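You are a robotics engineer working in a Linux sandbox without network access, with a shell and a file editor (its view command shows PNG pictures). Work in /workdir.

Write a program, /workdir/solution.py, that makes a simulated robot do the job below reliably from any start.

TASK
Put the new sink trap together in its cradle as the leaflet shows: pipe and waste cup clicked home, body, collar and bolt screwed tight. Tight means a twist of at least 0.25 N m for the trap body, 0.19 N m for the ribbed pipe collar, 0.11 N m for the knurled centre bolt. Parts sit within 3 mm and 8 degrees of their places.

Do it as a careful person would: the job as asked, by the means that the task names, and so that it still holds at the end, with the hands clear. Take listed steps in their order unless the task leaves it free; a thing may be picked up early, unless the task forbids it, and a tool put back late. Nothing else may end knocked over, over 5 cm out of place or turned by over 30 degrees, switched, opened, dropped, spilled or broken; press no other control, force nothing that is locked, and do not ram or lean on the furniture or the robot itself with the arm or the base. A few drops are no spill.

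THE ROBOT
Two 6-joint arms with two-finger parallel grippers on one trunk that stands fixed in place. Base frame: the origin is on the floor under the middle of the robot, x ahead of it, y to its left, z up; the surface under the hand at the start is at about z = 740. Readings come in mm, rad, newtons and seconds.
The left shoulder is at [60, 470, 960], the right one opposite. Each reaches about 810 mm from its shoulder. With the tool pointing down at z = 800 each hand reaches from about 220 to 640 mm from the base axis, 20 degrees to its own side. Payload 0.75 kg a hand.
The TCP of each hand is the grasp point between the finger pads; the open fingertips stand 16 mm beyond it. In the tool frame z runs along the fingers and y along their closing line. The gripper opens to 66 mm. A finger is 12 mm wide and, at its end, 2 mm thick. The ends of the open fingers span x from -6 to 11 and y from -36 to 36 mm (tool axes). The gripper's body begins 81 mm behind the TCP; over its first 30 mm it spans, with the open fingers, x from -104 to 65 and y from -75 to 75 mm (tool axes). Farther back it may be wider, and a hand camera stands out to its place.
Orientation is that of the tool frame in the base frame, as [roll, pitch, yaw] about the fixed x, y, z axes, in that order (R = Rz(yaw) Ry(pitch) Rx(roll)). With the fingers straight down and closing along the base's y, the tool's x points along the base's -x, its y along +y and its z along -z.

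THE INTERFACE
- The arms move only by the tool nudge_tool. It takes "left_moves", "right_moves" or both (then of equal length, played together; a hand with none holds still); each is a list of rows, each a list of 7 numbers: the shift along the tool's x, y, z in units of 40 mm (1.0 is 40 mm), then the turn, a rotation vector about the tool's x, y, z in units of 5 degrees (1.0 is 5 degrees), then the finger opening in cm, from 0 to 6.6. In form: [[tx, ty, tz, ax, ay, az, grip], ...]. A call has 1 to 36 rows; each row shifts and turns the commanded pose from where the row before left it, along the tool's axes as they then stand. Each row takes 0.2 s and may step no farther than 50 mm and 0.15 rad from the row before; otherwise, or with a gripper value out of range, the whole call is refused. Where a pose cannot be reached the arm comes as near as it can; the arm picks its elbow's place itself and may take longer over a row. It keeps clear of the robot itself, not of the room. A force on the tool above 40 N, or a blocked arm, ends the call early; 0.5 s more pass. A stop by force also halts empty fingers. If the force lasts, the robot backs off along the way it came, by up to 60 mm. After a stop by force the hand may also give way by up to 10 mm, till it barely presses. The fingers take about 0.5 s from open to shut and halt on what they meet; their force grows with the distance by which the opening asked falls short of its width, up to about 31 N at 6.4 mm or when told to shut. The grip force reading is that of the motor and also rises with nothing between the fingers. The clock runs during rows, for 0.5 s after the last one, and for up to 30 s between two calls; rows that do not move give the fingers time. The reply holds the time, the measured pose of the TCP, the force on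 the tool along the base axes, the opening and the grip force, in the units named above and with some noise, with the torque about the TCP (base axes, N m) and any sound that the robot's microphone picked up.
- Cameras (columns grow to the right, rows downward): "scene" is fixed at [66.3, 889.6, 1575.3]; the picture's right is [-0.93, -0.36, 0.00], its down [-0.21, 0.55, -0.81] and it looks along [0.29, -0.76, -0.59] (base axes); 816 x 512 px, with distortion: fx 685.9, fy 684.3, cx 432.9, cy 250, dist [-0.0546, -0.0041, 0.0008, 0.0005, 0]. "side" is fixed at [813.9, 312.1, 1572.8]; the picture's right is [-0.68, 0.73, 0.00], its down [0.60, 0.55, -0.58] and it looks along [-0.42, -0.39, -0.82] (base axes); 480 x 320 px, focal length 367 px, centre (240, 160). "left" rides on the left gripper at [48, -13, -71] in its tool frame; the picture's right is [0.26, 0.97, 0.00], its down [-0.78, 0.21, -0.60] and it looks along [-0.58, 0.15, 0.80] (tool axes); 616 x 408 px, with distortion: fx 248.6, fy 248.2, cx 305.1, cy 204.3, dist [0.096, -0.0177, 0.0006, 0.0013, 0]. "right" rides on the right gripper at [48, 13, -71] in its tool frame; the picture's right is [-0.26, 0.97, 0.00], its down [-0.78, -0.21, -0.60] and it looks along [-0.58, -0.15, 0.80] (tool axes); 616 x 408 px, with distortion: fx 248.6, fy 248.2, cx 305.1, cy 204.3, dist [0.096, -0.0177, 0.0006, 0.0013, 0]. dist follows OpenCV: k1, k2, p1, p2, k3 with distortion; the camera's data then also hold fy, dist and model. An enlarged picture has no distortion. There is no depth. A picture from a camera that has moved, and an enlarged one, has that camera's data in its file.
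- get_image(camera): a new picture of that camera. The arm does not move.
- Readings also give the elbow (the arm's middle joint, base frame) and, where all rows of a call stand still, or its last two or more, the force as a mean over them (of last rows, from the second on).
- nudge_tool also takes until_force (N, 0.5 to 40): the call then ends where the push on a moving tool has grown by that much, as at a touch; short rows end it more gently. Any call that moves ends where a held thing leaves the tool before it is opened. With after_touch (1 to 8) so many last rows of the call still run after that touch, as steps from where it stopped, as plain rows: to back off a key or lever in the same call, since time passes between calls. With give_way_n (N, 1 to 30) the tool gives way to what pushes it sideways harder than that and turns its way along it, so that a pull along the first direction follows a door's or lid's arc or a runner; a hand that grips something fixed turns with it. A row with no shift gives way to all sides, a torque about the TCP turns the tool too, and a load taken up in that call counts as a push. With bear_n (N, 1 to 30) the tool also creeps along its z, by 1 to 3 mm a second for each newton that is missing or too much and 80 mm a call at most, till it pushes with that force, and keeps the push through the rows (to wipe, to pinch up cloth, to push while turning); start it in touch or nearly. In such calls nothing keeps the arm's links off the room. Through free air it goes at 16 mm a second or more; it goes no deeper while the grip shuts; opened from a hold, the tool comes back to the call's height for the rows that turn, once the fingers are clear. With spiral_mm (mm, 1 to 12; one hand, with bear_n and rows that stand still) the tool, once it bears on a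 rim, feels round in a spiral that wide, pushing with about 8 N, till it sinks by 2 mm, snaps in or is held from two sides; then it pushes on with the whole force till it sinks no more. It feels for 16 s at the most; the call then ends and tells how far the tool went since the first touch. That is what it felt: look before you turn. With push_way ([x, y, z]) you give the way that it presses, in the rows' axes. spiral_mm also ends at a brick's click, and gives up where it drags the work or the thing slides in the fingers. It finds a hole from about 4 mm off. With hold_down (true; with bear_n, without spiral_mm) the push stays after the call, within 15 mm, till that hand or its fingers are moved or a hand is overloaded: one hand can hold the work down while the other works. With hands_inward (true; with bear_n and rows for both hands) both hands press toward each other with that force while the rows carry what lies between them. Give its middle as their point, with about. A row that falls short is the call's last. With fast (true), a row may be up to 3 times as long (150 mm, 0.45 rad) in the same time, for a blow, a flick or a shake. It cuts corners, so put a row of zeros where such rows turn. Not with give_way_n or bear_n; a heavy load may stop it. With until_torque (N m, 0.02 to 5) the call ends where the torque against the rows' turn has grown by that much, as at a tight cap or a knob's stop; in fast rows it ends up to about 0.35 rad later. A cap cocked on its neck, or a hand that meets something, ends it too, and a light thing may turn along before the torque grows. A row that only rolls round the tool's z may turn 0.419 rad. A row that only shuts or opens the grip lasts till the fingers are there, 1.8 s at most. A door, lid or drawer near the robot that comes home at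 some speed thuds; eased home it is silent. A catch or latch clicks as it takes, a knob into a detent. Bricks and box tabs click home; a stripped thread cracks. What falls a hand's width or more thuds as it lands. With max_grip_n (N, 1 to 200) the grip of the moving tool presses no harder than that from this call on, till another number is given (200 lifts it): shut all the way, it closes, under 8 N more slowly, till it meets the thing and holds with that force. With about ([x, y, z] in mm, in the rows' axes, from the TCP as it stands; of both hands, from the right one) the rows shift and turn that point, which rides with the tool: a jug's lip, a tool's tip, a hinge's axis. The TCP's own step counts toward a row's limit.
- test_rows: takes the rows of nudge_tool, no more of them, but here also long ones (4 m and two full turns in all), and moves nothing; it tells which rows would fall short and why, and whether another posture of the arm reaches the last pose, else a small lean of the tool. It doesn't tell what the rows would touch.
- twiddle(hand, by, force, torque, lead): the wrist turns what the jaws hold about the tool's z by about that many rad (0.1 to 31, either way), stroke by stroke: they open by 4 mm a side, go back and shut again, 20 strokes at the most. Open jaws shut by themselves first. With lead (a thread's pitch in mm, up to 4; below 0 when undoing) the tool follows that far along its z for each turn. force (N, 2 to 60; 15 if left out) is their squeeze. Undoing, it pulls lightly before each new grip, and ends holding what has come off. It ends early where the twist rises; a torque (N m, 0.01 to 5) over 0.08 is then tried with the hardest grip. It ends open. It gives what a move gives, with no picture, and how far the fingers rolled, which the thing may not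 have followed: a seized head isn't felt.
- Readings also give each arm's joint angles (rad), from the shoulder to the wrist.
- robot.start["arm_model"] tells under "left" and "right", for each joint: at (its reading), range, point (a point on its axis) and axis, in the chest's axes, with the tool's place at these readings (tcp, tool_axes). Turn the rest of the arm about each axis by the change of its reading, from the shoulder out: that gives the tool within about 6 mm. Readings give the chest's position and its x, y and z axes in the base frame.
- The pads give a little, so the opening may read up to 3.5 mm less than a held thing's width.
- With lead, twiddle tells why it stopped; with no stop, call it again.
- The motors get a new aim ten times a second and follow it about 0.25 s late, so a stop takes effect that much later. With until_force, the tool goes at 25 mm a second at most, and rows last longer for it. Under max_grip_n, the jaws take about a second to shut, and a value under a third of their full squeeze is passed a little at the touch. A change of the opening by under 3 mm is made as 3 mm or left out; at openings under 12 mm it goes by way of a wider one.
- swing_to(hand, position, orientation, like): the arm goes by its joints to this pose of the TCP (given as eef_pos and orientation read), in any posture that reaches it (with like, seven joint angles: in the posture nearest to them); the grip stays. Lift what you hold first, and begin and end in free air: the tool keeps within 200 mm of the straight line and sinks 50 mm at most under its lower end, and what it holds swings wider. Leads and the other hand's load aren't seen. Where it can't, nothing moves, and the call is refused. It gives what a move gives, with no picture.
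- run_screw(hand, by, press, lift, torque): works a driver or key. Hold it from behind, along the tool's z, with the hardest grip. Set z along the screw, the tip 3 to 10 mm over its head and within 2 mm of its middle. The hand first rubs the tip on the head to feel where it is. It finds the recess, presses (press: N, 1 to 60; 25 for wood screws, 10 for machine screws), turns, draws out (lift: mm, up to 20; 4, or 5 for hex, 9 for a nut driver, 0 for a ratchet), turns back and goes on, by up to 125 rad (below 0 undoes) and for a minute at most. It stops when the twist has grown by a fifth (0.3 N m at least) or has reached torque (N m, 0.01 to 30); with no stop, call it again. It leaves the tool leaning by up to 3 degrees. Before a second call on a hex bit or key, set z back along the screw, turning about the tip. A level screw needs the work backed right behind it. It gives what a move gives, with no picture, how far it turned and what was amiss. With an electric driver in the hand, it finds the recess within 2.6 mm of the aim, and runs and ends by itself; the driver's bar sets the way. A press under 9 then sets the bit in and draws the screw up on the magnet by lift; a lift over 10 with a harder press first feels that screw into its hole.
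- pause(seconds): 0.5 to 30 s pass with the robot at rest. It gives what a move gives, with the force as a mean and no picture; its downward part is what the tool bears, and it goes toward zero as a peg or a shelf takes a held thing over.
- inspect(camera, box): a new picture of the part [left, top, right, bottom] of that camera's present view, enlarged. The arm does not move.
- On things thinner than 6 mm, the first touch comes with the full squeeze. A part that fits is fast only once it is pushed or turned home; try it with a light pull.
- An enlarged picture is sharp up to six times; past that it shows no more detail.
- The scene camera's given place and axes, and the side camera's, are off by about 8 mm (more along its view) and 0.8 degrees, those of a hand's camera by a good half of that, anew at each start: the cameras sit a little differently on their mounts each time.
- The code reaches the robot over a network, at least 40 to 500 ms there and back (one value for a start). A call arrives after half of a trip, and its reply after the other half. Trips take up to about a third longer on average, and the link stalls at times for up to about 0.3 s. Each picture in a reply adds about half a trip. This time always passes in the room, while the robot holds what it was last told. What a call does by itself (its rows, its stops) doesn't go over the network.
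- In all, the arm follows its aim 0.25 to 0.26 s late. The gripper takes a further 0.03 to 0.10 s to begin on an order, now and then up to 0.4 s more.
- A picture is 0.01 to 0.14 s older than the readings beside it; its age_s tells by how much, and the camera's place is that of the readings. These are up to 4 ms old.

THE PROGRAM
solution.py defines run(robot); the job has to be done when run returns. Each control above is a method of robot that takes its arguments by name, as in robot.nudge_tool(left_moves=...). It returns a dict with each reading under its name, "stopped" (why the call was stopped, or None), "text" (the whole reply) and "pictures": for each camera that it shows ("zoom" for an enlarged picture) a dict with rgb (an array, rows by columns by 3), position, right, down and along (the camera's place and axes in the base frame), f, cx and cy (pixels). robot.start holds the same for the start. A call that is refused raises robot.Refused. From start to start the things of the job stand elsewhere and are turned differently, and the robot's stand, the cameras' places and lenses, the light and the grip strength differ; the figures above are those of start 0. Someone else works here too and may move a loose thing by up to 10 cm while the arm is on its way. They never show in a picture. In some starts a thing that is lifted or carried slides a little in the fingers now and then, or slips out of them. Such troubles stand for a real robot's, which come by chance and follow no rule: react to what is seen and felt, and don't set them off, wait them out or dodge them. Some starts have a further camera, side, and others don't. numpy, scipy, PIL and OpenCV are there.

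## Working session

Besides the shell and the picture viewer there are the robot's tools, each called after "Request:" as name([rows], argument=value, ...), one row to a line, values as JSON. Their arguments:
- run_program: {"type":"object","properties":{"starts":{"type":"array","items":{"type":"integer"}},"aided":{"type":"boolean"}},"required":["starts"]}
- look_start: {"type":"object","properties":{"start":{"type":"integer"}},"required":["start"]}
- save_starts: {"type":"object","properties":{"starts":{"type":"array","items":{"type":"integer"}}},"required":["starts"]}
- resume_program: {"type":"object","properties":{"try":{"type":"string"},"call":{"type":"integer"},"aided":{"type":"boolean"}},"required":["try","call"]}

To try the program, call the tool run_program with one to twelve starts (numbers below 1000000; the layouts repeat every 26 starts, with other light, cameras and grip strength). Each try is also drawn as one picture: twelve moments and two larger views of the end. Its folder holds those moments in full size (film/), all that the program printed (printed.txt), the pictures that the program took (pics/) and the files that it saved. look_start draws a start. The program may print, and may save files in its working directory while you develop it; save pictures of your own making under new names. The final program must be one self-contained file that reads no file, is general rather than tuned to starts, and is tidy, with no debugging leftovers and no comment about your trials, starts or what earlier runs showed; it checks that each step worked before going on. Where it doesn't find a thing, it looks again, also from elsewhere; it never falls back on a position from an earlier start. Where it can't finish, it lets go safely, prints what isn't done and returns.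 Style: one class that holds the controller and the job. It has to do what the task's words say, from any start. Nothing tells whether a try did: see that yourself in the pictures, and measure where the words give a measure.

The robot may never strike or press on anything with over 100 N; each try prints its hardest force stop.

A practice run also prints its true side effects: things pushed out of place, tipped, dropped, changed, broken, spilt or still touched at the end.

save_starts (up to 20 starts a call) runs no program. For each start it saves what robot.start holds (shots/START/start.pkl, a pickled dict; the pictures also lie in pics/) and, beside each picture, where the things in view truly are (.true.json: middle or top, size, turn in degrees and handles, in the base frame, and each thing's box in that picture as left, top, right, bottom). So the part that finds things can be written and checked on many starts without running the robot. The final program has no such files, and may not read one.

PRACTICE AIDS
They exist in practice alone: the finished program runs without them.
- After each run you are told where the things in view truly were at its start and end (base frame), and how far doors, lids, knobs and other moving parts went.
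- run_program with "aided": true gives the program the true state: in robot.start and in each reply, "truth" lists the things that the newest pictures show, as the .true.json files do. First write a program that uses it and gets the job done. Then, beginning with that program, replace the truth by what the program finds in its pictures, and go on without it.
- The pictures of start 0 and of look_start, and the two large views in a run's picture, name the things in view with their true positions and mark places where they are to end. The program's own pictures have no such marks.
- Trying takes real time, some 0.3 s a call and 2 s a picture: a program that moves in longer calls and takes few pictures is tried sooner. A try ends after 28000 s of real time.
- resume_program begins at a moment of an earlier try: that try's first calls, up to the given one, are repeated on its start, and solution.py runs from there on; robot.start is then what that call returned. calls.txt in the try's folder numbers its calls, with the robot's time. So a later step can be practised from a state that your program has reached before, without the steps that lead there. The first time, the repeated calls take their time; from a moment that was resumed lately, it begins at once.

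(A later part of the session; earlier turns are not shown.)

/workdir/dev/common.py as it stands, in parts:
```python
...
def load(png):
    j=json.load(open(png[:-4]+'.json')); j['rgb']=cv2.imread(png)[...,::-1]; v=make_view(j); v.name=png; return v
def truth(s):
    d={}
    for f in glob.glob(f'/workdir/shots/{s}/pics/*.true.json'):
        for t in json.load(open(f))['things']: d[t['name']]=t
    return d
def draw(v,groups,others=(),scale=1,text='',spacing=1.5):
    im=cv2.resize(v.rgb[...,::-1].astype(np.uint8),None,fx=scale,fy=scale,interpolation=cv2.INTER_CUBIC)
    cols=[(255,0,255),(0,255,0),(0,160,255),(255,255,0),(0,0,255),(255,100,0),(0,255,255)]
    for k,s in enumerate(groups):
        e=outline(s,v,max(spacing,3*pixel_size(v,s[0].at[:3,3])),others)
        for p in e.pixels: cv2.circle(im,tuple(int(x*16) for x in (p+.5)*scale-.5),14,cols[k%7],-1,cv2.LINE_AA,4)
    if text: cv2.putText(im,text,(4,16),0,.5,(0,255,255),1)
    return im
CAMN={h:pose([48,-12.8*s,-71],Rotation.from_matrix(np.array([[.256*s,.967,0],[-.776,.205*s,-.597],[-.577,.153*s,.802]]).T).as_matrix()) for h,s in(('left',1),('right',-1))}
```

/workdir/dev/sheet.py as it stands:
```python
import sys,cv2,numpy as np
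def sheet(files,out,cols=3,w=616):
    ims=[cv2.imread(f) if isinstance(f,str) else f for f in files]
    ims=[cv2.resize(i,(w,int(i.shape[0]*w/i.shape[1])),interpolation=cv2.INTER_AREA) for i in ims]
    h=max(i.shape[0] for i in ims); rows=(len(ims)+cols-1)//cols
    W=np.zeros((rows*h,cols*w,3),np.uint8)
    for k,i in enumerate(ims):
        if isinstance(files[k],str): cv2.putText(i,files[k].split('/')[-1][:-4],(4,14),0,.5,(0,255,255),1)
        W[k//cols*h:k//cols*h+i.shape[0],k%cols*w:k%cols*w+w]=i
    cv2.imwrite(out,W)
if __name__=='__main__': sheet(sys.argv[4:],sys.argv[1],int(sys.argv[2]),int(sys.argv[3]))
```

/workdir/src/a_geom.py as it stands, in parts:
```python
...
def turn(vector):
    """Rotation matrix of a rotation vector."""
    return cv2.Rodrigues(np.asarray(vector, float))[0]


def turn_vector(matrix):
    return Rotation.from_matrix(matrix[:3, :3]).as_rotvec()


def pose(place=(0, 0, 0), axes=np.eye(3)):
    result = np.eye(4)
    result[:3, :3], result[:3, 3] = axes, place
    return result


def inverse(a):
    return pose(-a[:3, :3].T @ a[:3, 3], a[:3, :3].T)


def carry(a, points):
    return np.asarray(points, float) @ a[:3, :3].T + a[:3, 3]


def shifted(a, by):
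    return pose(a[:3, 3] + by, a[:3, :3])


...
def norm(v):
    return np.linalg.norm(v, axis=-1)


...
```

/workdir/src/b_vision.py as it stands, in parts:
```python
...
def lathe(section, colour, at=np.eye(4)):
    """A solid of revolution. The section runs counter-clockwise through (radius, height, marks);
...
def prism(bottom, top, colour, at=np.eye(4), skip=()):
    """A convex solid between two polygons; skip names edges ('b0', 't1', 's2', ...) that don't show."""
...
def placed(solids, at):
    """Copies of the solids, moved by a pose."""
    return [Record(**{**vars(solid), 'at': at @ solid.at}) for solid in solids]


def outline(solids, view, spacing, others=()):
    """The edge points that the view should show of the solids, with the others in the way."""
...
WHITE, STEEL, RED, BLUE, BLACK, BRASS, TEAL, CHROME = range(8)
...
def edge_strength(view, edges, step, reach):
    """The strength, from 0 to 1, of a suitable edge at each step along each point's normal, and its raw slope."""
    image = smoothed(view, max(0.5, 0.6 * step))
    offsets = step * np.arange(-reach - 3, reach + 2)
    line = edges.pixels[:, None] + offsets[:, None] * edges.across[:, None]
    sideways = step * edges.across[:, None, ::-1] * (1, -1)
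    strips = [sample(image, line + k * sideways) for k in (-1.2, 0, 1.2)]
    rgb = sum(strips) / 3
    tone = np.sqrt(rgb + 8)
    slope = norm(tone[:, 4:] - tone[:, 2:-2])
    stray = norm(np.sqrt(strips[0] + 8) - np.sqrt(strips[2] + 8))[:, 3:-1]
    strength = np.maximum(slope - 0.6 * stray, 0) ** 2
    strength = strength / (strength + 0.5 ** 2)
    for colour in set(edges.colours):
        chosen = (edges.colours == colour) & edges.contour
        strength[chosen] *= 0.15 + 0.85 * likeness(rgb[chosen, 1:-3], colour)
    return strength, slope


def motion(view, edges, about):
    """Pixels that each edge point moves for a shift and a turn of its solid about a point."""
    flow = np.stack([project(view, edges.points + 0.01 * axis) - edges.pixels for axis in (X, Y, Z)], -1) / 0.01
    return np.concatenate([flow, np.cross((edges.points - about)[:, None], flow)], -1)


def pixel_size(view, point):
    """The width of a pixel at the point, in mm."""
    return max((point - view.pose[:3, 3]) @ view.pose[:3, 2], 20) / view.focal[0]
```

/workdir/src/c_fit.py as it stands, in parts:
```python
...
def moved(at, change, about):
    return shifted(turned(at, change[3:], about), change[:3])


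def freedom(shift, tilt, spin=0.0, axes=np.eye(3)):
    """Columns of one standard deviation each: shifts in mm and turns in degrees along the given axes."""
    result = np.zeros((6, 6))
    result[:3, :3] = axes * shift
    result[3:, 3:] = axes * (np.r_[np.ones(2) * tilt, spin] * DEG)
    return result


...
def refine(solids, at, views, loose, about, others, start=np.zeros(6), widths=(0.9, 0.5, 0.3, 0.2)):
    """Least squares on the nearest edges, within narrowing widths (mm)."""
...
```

View /workdir/pics/a.png

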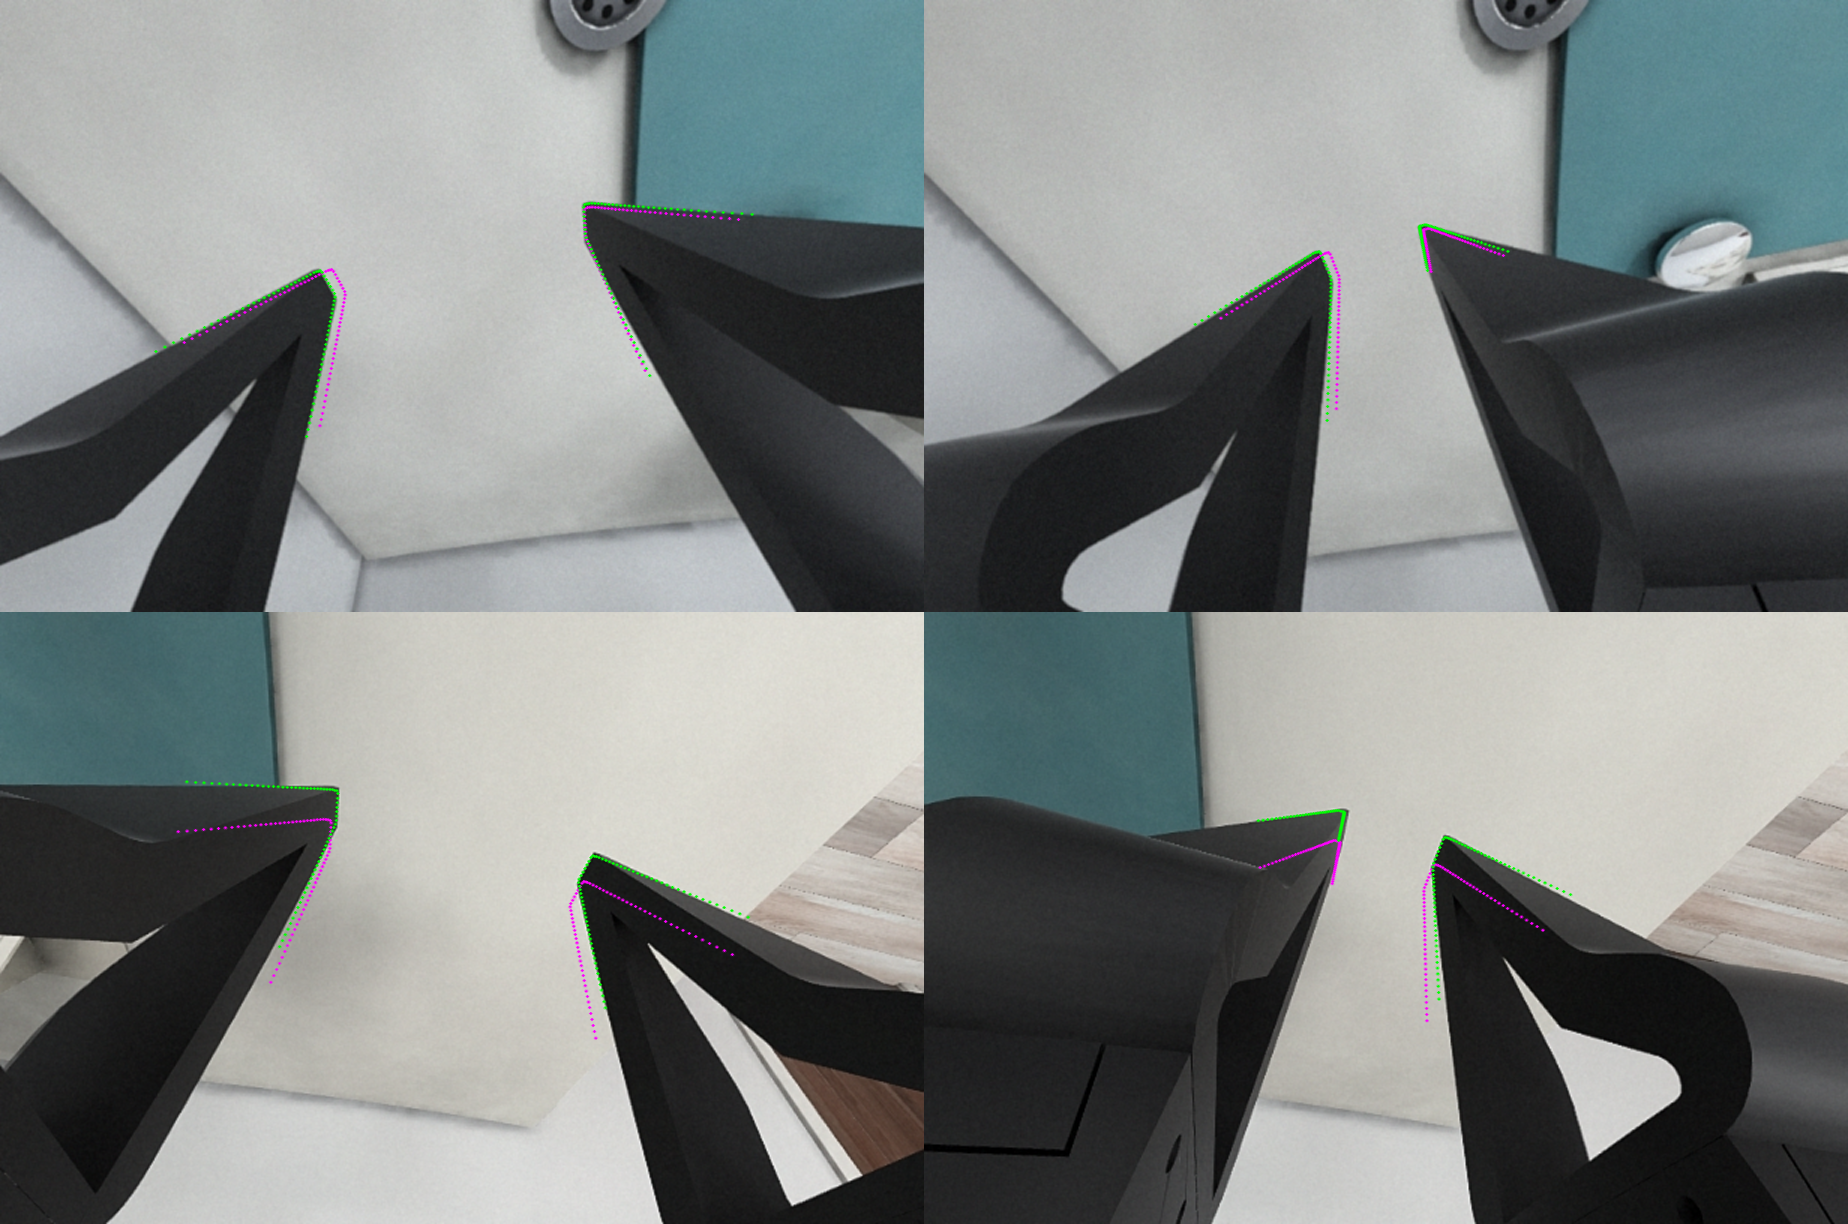

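```bash
cd /workdir; cat > dev/bundle.py <<'E'
from common import *
def bundle(fn,p,psig,groups,iters=8,widths=(.9,.7,.5,.4,.3,.25,.2,.2),verbose=True,spacing=1.2):
    """groups: Record(pose,loose,centre,views=[(view,arg)],others)"""
    p=np.array(p,float); p0=p.copy(); psig=np.array(psig,float)*np.ones(len(p)); free=np.nonzero(psig>0)[0]
    for g in groups:
        if not hasattr(g,'base'): g.base=g.pose; 
        g.about=carry(g.base,g.centre)
        g.state=np.linalg.lstsq(g.loose,np.r_[carry(g.pose,g.centre)-g.about,turn_vector(g.pose[:3,:3]@g.base[:3,:3].T)],rcond=1e-6)[0]
    for it in range(iters):
        w=widths[min(it,len(widths)-1)]; n=len(free); N=n+6*len(groups)
        H=np.eye(N); b=np.r_[-(p-p0)[free]/psig[free],np.concatenate([-g.state for g in groups])]
        for gi,g in enumerate(groups):
            g.pose=moved(g.base,g.loose@g.state,g.about); pivot=carry(g.pose,g.centre); sc=[]; rs=[]
            for v,arg in g.views:
                oth=getattr(v,'others',())
                size=pixel_size(v,getattr(g,'near',pivot)); e=outline(placed(fn(p,arg),g.pose),v,spacing,oth)
                if len(e.points)<5: continue
                J=np.zeros((len(e.points),n))
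                for k,i in enumerate(free):
                    for eps in (1e-4,-1e-4,1e-6,-1e-6):
                        q=p.copy(); q[i]+=eps; e2=outline(placed(fn(q,arg),g.pose),v,spacing,oth)
                        if len(e2.points)==len(e.points) and np.abs(e2.points-e.points).max()<.05:
                            J[:,k]=((e2.pixels-e.pixels)*e.across).sum(1)/eps*psig[i]; break
                step=max(.8,.55*w/size); st,sl=edge_strength(v,e,step,6)
                l,m,r=sl[:,:-2],sl[:,1:-1],sl[:,2:]; peak=(m>=l)&(m>r)
                where=np.arange(-5,6)+np.where(peak,(l-r)/np.minimum(2*(l-2*m+r),-1e-6),0)
                votes=peak*st[:,1:-1]*np.sqrt(m/(sl.max(1,keepdims=True)+1e-6))*np.exp(-.5*(where/1.6)**2); pk=votes.argmax(1); rows=np.arange(len(pk))
                t=votes[rows,pk]; d=where[rows,pk]
                A=np.c_[J,(motion(v,e,pivot)*e.across[...,None]).sum(1)@g.loose]/step
                idx=np.r_[np.arange(n),n+6*gi+np.arange(6)]
                H[np.ix_(idx,idx)]+=A.T@(A*t[:,None]); b[idx]+=A.T@(t*d)
                sc.append(t.mean()); rs.append(np.sqrt((t*d*d).sum()/t.sum())*step)
            g.score=np.mean(sc); g.rms=np.mean(rs)
        x=np.linalg.solve(H,b); p[free]+=x[:n]*psig[free]
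        for gi,g in enumerate(groups): g.state=g.state+x[n+6*gi:n+6*gi+6]; g.pose=moved(g.base,g.loose@g.state,g.about)
    sd=np.zeros(len(p)); sd[free]=np.sqrt(np.diag(np.linalg.inv(H))[:n])*psig[free]
    if verbose: print('p',p,'\nsd',sd,'\nscore',np.array([g.score for g in groups]),'\nrms',np.array([g.rms for g in groups]))
    return p
E
cat > dev/t_finger.py <<'E'
from bundle import *
def fingers(p,gap):
    x0,x1,x2,x3,t,t2,y0,y2,zt,x4,y3=p
    out=[]
    for s in (1,-1):
        g=gap/2
        out.append(prism([(x2,s*(g+y2),-26),(x3,s*(g+y3),-26),(x4,s*(g+t2),-26),(x2,s*(g+t2),-26)],[(x0,s*(g+y0),zt),(x1,s*(g+y0),zt),(x1,s*(g+t),zt),(x0,s*(g+t),zt)],BLACK,skip=('b',)))
    return out
p=[0.5,9,-8,20,1.5,12,0,0,16,20,0]
G=[]
def grp(h,views):
    v,g=views[0]
    for w,_ in views: w.pose=CAMN[h]
    L=freedom(2.5,.3,.3); r=fit(fingers(p,g),np.eye(4),[v],L*1.5,centre=CAMN[h][:3,3])
    return Record(base=np.eye(4),pose=r.pose,loose=L,centre=CAMN[h][:3,3],views=views,near=np.zeros(3),h=h)
d='/workdir/runs/007_start0/pics/'
G.append(grp('right',[(load(d+n+'.png'),g) for n,g in (('017_right',66.1),('021_right',44.9),('026_right',24.9),('018_zoom',66.1),('022_zoom',44.9),('027_zoom',24.9))]))
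G.append(grp('left',[(load(d+n+'.png'),g) for n,g in (('037_left',66.1),('041_left',44.9),('046_left',24.9),('038_zoom',66.1),('042_zoom',44.9),('047_zoom',24.9))]))
for s in range(1,26):
    for h in CAMN: G.append(grp(h,[(load(f'/workdir/shots/{s}/pics/000_{h}.png'),66.1)]))
p=bundle(fingers,p,[3,3,5,5,1,3,1,1,.0,5,1],G,iters=9,spacing=2)
for h in CAMN:
    S=np.array([g.loose@g.state for g in G if g.h==h]); S[:,3:]/=DEG; print(h,S.mean(0),S.std(0))
for g in G[:2]:
    for v,gap in g.views:
        r=refine(fingers(p,gap),g.pose,[v],freedom(2,0,0),np.zeros(3),()); print(v.name[-12:],r.pose[:3,3]-g.pose[:3,3],r.score)
sheet([draw(v,[placed(fingers(p,gap),g.pose)]) for g in G[:2] for v,gap in g.views[::2]],'/workdir/pics/a.png',3,616)
E
cd dev && time python3 t_finger.py
```

```text
p [ -1.72   8.19 -16.66  14.85   1.88  20.51   0.08   4.19  16.    16.55   1.  ] 
sd [0.35 0.35 0.36 3.04 0.1  0.21 0.04 0.05 0.   0.35 0.11] 
score [0.82 0.74 0.9  0.86 0.96 0.96 0.91 0.99 0.9  0.97 0.91 0.92 0.9  0.88 0.87 0.94 0.88 0.95 0.96 0.89 0.93 0.94 0.93 0.85 0.85 0.82 0.95 0.92 0.95 0.92 0.91
 0.71 0.87 0.96 0.94 0.96 0.92 0.82 0.96 0.88 0.9  0.95 0.83 0.74 0.8  0.76 0.92 0.9  0.92 0.77 0.82 0.95] 
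rms [0.27 0.19 0.12 0.15 0.12 0.17 0.14 0.08 0.2  0.12 0.16 0.14 0.1  0.14 0.16 0.18 0.26 0.12 0.13 0.09 0.14 0.14 0.21 0.24 0.15 0.11 0.15 0.11 0.12 0.15 0.12
 0.11 0.19 0.13 0.21 0.1  0.11 0.18 0.16 0.19 0.13 0.14 0.1  0.12 0.15 0.08 0.15 0.11 0.22 0.17 0.15 0.15]
left [-0.2  -0.14  0.62  0.01  0.03  0.17] [4.89 3.36 5.42 0.2  0.21 0.25]
right [-0.05 -0.76  1.25 -0.01 -0.01 -0.03] [4.45 2.38 4.54 0.22 0.14 0.28]
17_right.png [ 0.05  0.02 -0.22] 0.8905140125136141
21_right.png [ 0.22  0.09 -0.63] 0.7584574825379631
26_right.png [ 0.15  0.04 -0.49] 0.7250646426585994
018_zoom.png [-0.05 -0.03  0.18] 0.955414913465711
022_zoom.png [ 0.05  0.02 -0.08] 0.8923966172289577
027_zoom.png [-0.07 -0.01  0.17] 0.7086733832842133
037_left.png [ 0.05  0.02 -0.16] 0.8591270376945337
041_left.png [ 0.15 -0.02 -0.45] 0.8920251800558872
046_left.png [ 0.14 -0.04 -0.5 ] 0.6351985319683444
038_zoom.png [-0.03  0.01  0.16] 0.8802234339287658
042_zoom.png [ 0.04 -0.02 -0.08] 0.6601069837337513
047_zoom.png [-0.04 -0.01  0.07] 0.46262148232840594
real	0m15.750s
user	0m19.024s
sys	0m1.889s
```

View /workdir/pics/a.png

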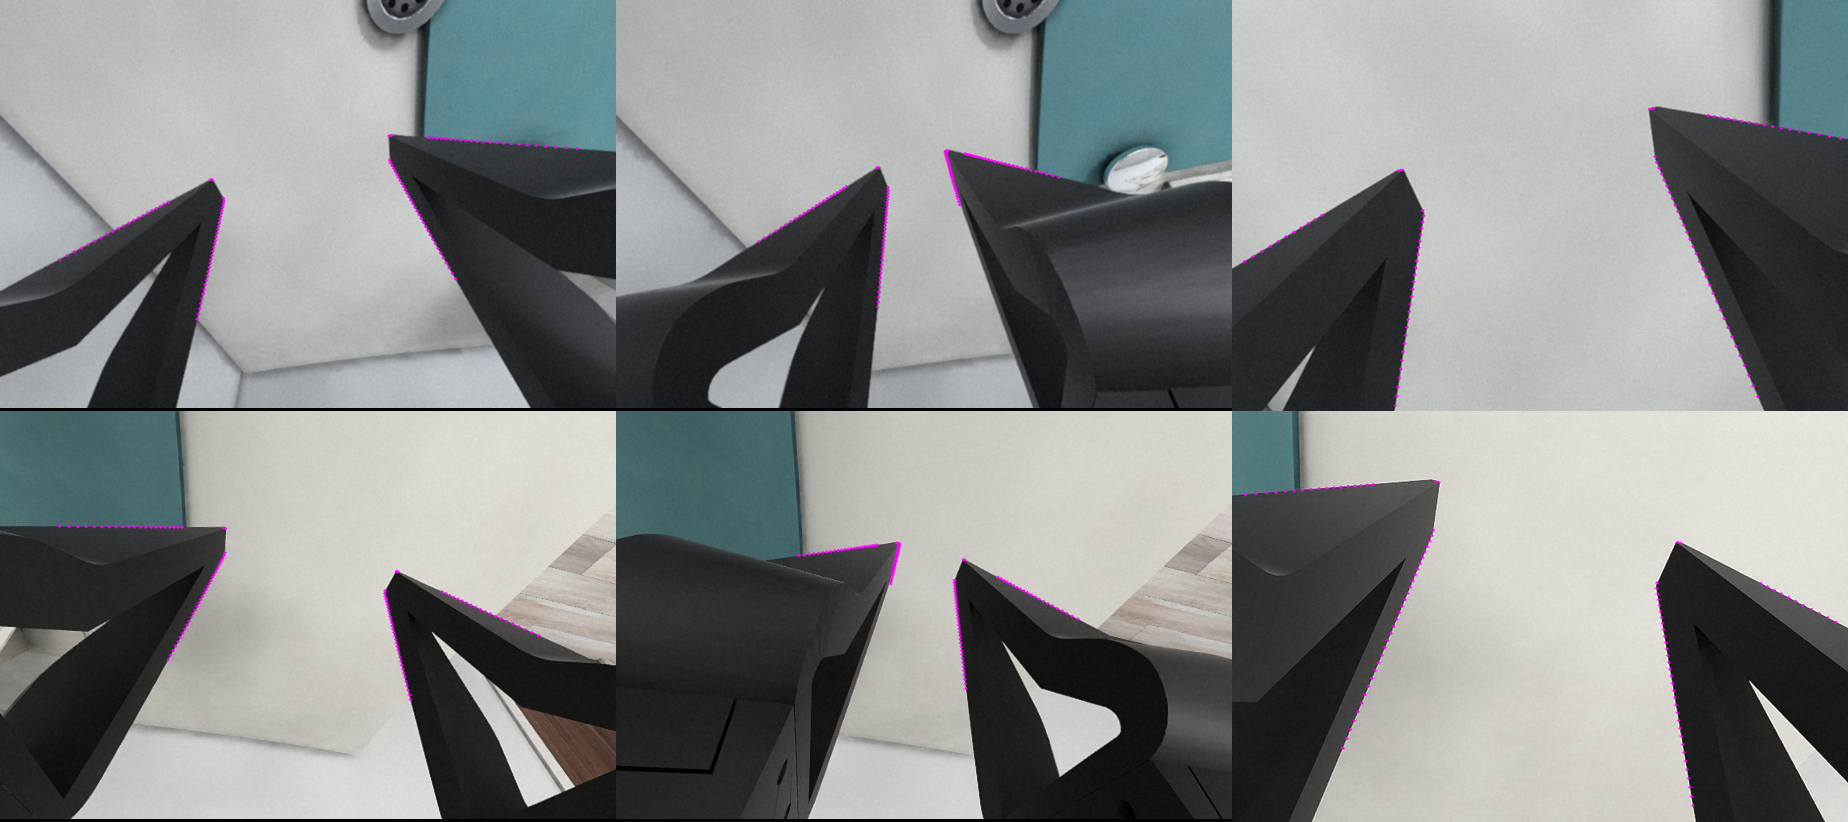

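```bash
cd /workdir/dev; python3 - <<'E'
s=open('t_finger.py').read()
s=s.replace("x0,x1,x2,x3,t,t2,y0,y2,zt,x4,y3=p","x0,x1,x2,x3,t,t2,y0,y2,zt=p; x4=x3; y3=y2")
s=s.replace("p=[0.5,9,-8,20,1.5,12,0,0,16,20,0]","p=[-1.7,8.2,-13,20,1.9,16,0,2,16]")
s=s.replace("p=bundle(fingers,p,[3,3,5,5,1,3,1,1,.0,5,1],G,iters=9,spacing=2)","""L=freedom(4.5,.3,.3)
for g in G: g.loose=L
E=[]
for ns,az in ((('057_zoom','058_zoom'),0),(('062_zoom','063_zoom'),.8),(('066_zoom','067_zoom'),1.57)):
    vs=[load(d+n+'.png') for n in ns]; T=pose([381,-30,960],turn(Z*az)@turn(Y*np.pi))
    r=fit(fingers(p,66.1),T,vs,freedom(8,3,3)); print(r.score,r.pose[:3,3])
    E.append(Record(pose=r.pose,loose=freedom(8,3,3),centre=np.zeros(3),views=[(v,66.1) for v in vs],h='x'))
G+=E
p=bundle(fingers,p,[3,3,5,5,1,3,1,3,.0],G,iters=12,spacing=2)""")
s=s.replace("for g in G[:2] for v,gap in g.views[::2]]","for g in G[:2] for v,gap in g.views[::2]]+[draw(g.views[1][0],[placed(fingers(p,66.1),g.pose)]) for g in E]")
open('t_finger.py','w').write(s)
E
time python3 t_finger.py
```

```text
0.8584080125064718 [368.91 -28.17 953.05]
0.7005009793186012 [371.81 -41.43 953.72]
0.5596756544280022 [363.81 -26.84 960.06]
p [ -1.87   8.05 -16.2   16.8    2.04  19.4    0.23   4.02  16.  ] 
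sd [0.59 0.59 0.59 0.59 0.06 0.11 0.03 0.04 0.  ] 
score [0.79 0.66 0.87 0.83 0.96 0.97 0.92 0.99 0.9  0.95 0.93 0.89 0.86 0.87 0.85 0.92 0.84 0.92 0.95 0.85 0.91 0.89 0.93 0.8  0.85 0.79 0.95 0.9  0.94 0.91 0.89
 0.66 0.86 0.97 0.94 0.96 0.89 0.77 0.96 0.87 0.86 0.94 0.79 0.66 0.75 0.71 0.91 0.86 0.9  0.7  0.8  0.95 0.89 0.73 0.48] 
rms [0.27 0.23 0.11 0.17 0.1  0.15 0.11 0.09 0.17 0.19 0.15 0.22 0.14 0.13 0.26 0.19 0.26 0.18 0.16 0.1  0.13 0.16 0.18 0.26 0.21 0.11 0.12 0.17 0.12 0.16 0.13
 0.11 0.18 0.13 0.18 0.1  0.1  0.2  0.15 0.16 0.2  0.14 0.14 0.17 0.15 0.09 0.19 0.12 0.26 0.2  0.24 0.13 0.2  0.48 0.48]
left [-0.25 -0.15  1.1  -0.03  0.02  0.2 ] [4.84 3.38 5.51 0.2  0.28 0.26]
right [-0.11 -0.72  1.72  0.05 -0.01 -0.06] [4.42 2.4  4.62 0.25 0.2  0.28]
17_right.png [ 0.04  0.03 -0.29] 0.8570790649684864
21_right.png [ 0.17  0.07 -0.54] 0.7070550796396523
26_right.png [ 0.17  0.08 -0.52] 0.730344577975701
018_zoom.png [-0.03 -0.03  0.11] 0.8576923435735012
022_zoom.png [ 0.03  0.   -0.03] 0.8361541345761544
027_zoom.png [-0.12 -0.03  0.31] 0.7166379202588061
037_left.png [ 0.04  0.02 -0.25] 0.8038852908870823
041_left.png [ 0.13 -0.01 -0.4 ] 0.8385732434171413
046_left.png [ 0.05  0.   -0.17] 0.6192186628881775
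038_zoom.png [-0.03  0.01  0.05] 0.7066048415102102
042_zoom.png [ 0.03 -0.01 -0.06] 0.5561551909203064
047_zoom.png [ 1.84 -1.27 -6.1 ] 0.43999273974858577
real	0m17.655s
user	0m22.091s
sys	0m1.886s
```

View /workdir/pics/a.png

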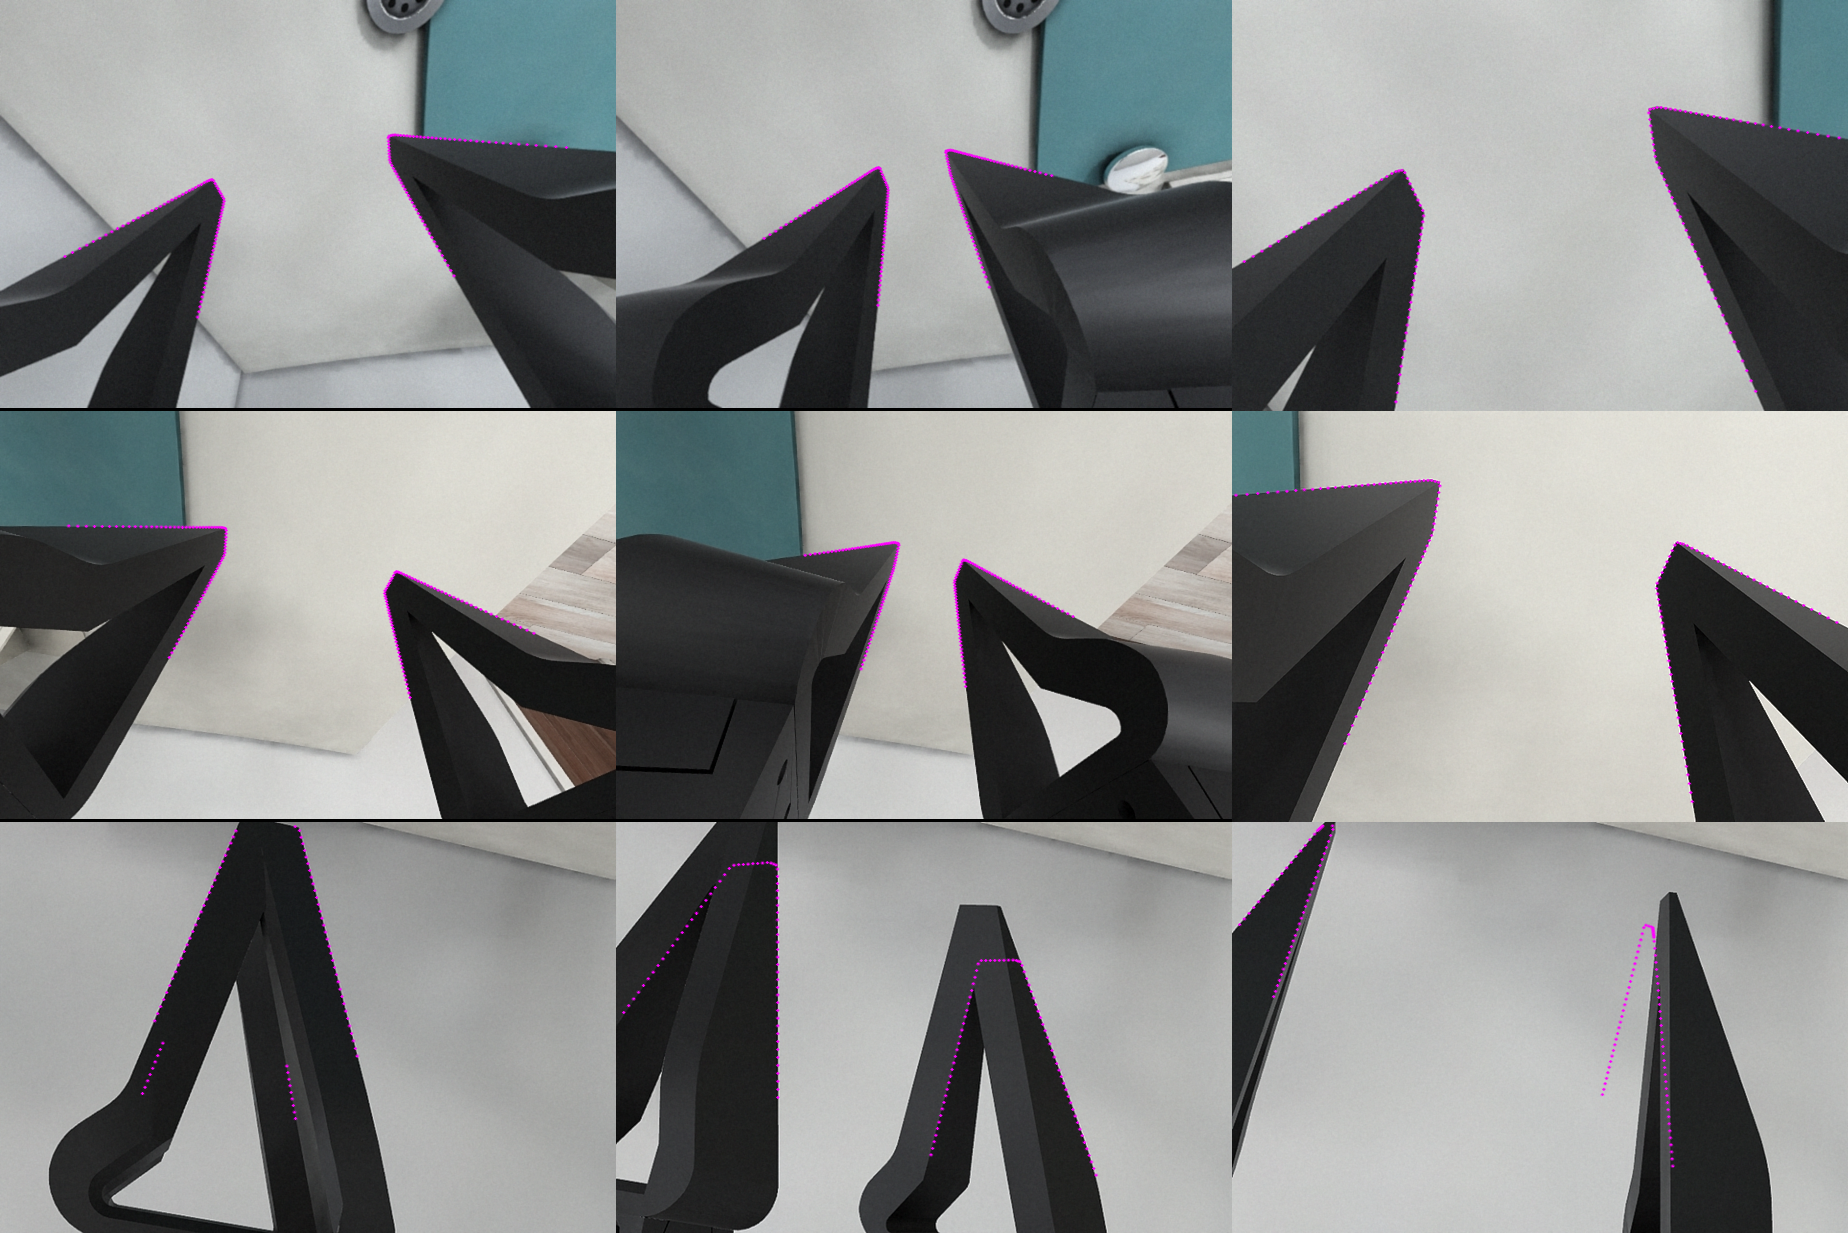

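```bash
cd /workdir/dev; python3 - <<'E'
s=open('../src/b_vision.py').read()
s=s.replace("""    return strength, slope
""","""    return strength, norm(rgb[:, 4:] - rgb[:, 2:-2])
""")
open('../src/b_vision.py','w').write(s)
E
cat > shapes0.py <<'E'
from bundle import *
SP=pose((0,0,0),turn(Y*np.pi/2))
def ring(col): return lambda p,a=None:[lathe([(p[1],0),(p[0],0),(p[0],p[2],''),(p[1],p[2],'')],col)]
def bowl(p,a=None):
    R,zs,rn,zt,rt,H,ro,ri,zi=p
    return [lathe([(0,0),(R,0),(R,zs,'c'),(rn,zs),(rn,zt,'x'),(rt,H-1.2),(ro,H,'c'),(ri,H,'c'),(ri,zi),(26,zi-1),(26,3),(0,3)],WHITE)]
def body(p,a=None):
    Rn,zn,R,zs,rn,z2,zt,rt,H,ro,ri,zi,sz,sr,sl,sro,sri,st=p
    return [lathe([(26,0),(Rn,0),(Rn,zn,'c'),(R,zn),(R,zs),(rn,z2),(rn,zt,'x'),(rt,H-1.2),(ro,H,'c'),(ri,H,'c'),(ri,zi),(25,zi-5)],WHITE),
            lathe([(sr,20,),(sr,st,'x'),(sr+.3,sl-1.2),(sro,sl,'c'),(sri,sl,'c'),(sri,20)],WHITE,shifted(SP,(0,0,sz)))]
def pipe(p,a=None):
    R,H,c,ri=p
    return [lathe([(ri,0),(R-c,0),(R,c),(R,H-c),(R-c,H),(ri,H,'c')],STEEL)]
def collar(p,a=None):
    R,H,c,ri,zi,rb=p
    return [lathe([(rb,0),(R,0),(R,H-c),(R-.3*c,H-.3*c),(R-c,H),(ri,H,'c'),(ri,zi),(rb,zi)],WHITE)]
def cup(p,a=None):
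    r0,z1,R,z2,z3,rl,H,ri,rb,zb,rh,zf=p
    return [lathe([(16.3,0),(r0,0),(r0,z1),(R,z2,'c'),(R,z3,'c'),(rl,z3),(rl,H,'c'),(ri,H,'c'),(ri,zf),(rb,zf),(rb,zb,'c'),(rh,zb,'c'),(rh,zf),(0,zf),(0,zf-2),(16.3,zf-2)],WHITE)]
def flange(p,a=None):
    rb,z1,R,H,ri,zf,rh=p
    return [lathe([(rh,0),(rb,0),(rb,z1),(R,z1),(R,H,'c'),(ri,H,'c'),(ri,zf),(rh,zf,'c')],STEEL)]
def bolt(p,a=None):
    r0,z1,R,z2,z3,rt,H,r1=p
    return [lathe([(0,0),(r0,0),(r0,z1),(r1,z1),(R,z2),(R,z3),(rt,H),(0,H)],BRASS)]
def stopper(p,a=None):
    r0,z1,R,z2,r3,z3,H=p
    return [lathe([(9.5,0),(r0,0),(r0,z1),(R,z1),(R,z2,'c'),(r3,z3),(0,H),(0,12),(9.5,12)],CHROME)]
SH={'red bowl seal':(ring(RED),[29.5,25.5,3.5],[0,1,1]),
'blue pipe washer':(ring(BLUE),[20,16.5,7],[0,1,1]),
'black waste gasket':(ring(BLACK),[29.5,25.5,5],[0,1,1]),
'trap bowl':(bowl,[29,38,24,45,24.5,56,23.5,21.5,38],[0,3,1,0,1,0,1,1,3]),
'trap body':(body,[29.5,17,28,58,20,64,69,20.5,80,19.5,16.5,60,38,17.5,58.5,17,14,44],[0,2,1,3,1,3,0,1,0,1,1,3,3,1,1,1,1,0]),
'tail pipe':(pipe,[16,95,.7,14],[0,1,.5,1]),
'ribbed pipe collar':(collar,[25.5,23,2,17,20,21],[0,1,1,1,1,0]),
'waste cup':(cup,[19.5,22,29,30,44,25,47,22,6.5,31,3,20],[1,2,0,2,1,1,0,1,1,4,.5,0]),
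'waste flange':(flange,[21,12.5,30,14,19.5,2,3.5],[1,1,0,0,1,2,.5]),
'knurled centre bolt':(bolt,[3,10,9,11,38,7.5,40,8],[.5,1,0,1,1,1,1,1]),
'domed stopper':(stopper,[14,11,27,18,25,20,22],[1,2,0,2,1,1,0])}
E
cat > t_parts.py <<'E'
from shapes0 import *
d='/workdir/runs/006_start0/pics/'; tr=truth(0)
V={'trap body':[5,8],'red bowl seal':[13,17],'blue pipe washer':[21,25],'waste cup':[29,33],'tail pipe':[38,41],'trap bowl':[46,49,55,59],'knurled centre bolt':[62,65],'ribbed pipe collar':[70,73],'black waste gasket':[78,81],'domed stopper':[86,89],'waste flange':[5,9,12]}
ims=[]
for n in V:
    fn,p,sg=SH[n]; t=tr[n]; G=[]
    T=pose([*t['centre'][:2],t['foot_top_z'][0]],turn(Z*t['yaw']*DEG))
    if n=='trap body': T=T@pose((-14.5,0,0))
    if n=='waste flange': T=pose((432,-382,745),turn(X*16*DEG))
    for k in V[n]:
        v=load((d if n!='waste flange' else d.replace('006','007'))+f'{k:03d}_zoom.png'); c=(0,0,t['size'][2]/2)
        L=freedom(6,3,3 if n=='trap body' else 0)
        r=fit(fn(p),T,[v],L,c); print(n,k,round(r.score,2),r.pose[:3,3]-T[:3,3],turn_vector(r.pose@inverse(T))/DEG)
        G.append(Record(pose=r.pose,loose=L,centre=c,views=[(v,None)]))
    p=bundle(fn,p,sg,G,iters=10,widths=(1.5,1.2,1,.8,.6,.4,.3,.2),spacing=.8)
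    for g in G[:2]: ims.append(draw(g.views[0][0],[placed(fn(p),g.pose)],text=n))
sheet(ims[:12],'/workdir/pics/a.png',3,616); sheet(ims[12:],'/workdir/pics/b.png',3,616)
E
time python3 t_parts.py
```

```text
trap body 5 0.52 [-8.   15.73 -7.72] [ 2.    2.99 -0.19]
trap body 8 0.55 [ -1.14 -13.15   4.13] [-2.98  0.38 -2.47]
p [29.5  15.89 27.98 54.29 20.36 62.95 69.   20.06 80.   19.87 16.42 60.43 37.3  17.08 58.61 17.03 14.42 44.  ] 
sd [0.   0.06 0.03 0.09 0.06 0.19 0.   0.16 0.   0.03 0.03 0.08 0.06 0.03 0.06 0.03 0.02 0.  ] 
score [0.77 0.78] 
rms [0.6  0.51]
red bowl seal 13 0.87 [-0.71 17.38 -8.88] [3.16 2.39 0.  ]
red bowl seal 17 0.89 [  1.96   9.73 -19.09] [3.15 2.23 0.  ]
p [29.5  25.37  3.41] 
sd [0.   0.02 0.03] 
score [0.94 0.93] 
rms [0.28 0.3 ]
blue pipe washer 21 0.61 [-3.29 13.37 -7.72] [1.99 1.56 0.  ]
blue pipe washer 25 0.53 [ -0.12   7.31 -19.05] [2.46 2.58 0.  ]
p [20.   16.49  6.39] 
sd [0.   0.02 0.03] 
score [0.83 0.86] 
rms [0.44 0.38]
waste cup 29 0.57 [-3.43 17.37 -8.62] [2.95 2.55 0.  ]
waste cup 33 0.66 [ -0.68  10.61 -20.69] [3.05 2.54 0.  ]
p [20.53 24.65 29.   29.94 44.01 24.51 47.   21.91  8.03 33.99  3.53 20.  ] 
sd [0.03 0.07 0.   0.03 0.02 0.01 0.   0.01 0.02 0.04 0.03 0.  ] 
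score [0.85 0.82] 
rms [0.22 0.23]
tail pipe 38 0.77 [ -4.23  16.48 -10.33] [2.64 2.17 0.  ]
tail pipe 41 0.8 [ -3.12  11.18 -21.55] [ 3.33  3.13 -0.  ]
p [16.   95.5   1.31 13.39] 
sd [0.   0.51 0.08 0.03] 
score [0.91 0.9 ] 
rms [0.16 0.37]
trap bowl 46 0.51 [ -0.97  19.15 -10.97] [3.38 2.13 0.  ]
trap bowl 49 0.52 [  1.58  12.8  -21.62] [3.59 1.83 0.  ]
trap bowl 55 0.46 [ 1.23 -2.12  3.45] [-0.26 -0.22  0.  ]
trap bowl 59 0.46 [-0.74 -3.63  2.37] [0.32 0.08 0.  ]
p [29.   40.01 24.47 45.   24.23 56.   23.6  21.37 37.07] 
sd [0.   0.02 0.03 0.   0.12 0.   0.02 0.01 0.05] 
score [0.74 0.66 0.71 0.6 ] 
rms [0.27 0.3  0.27 0.4 ]
knurled centre bolt 62 0.62 [ 6.18 -0.5  -0.01] [ 0.61 -0.07 -0.  ]
knurled centre bolt 65 0.56 [ 3.81 -0.07 -0.61] [-1.52  2.82 -0.  ]
p [ 3.01 10.73  9.   11.44 36.66  7.8  39.07  7.59] 
sd [0.02 0.44 0.   0.11 0.19 0.07 0.1  0.85] 
score [0.83 0.82] 
rms [0.43 0.38]
ribbed pipe collar 70 0.51 [ 0.36 -2.29  4.68] [-0.88  0.32  0.  ]
ribbed pipe collar 73 0.6 [-1.99 -4.58  2.94] [ 0.1   0.23 -0.  ]
p [25.5  22.74  1.89 16.41 19.68 21.  ] 
sd [0.   0.03 0.05 0.01 0.04 0.  ] 
score [0.85 0.88] 
rms [0.35 0.33]
black waste gasket 78 0.55 [ 0.8  -2.01  3.78] [-0.93 -0.39  0.  ]
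black waste gasket 81 0.53 [-0.32 -3.11  2.24] [ 0.17 -0.06  0.  ]
p [29.5  25.1   4.41] 
sd [0.   0.02 0.03] 
score [0.67 0.63] 
rms [0.38 0.34]
domed stopper 86 0.54 [ 0.98 -1.5   3.47] [ 0.09 -0.08 -0.  ]
domed stopper 89 0.45 [-2.33 -2.59  3.39] [ 1.11 -0.09  0.  ]
p [14.2  12.07 27.   18.46 19.61 22.16 22.  ] 
sd [0.05 0.05 0.   0.05 0.33 0.13 0.  ] 
score [0.62 0.64] 
rms [0.77 0.63]
waste flange 5 0.49 [ 0.77 -1.05  4.46] [-0.22 -0.72 -0.  ]
waste flange 9 0.44 [-1.72  2.15  2.95] [-0.53 -0.69 -0.  ]
waste flange 12 0.58 [-0.3  -1.16  3.81] [ 0.41 -0.27  0.  ]
p [19.32 13.88 30.   14.   20.29  2.6   3.9 ] 
sd [0.05 0.03 0.   0.   0.01 0.08 0.02] 
score [0.81 0.67 0.82] 
rms [0.47 0.54 0.51]
real	0m10.205s
user	0m14.308s
sys	0m0.240s
```

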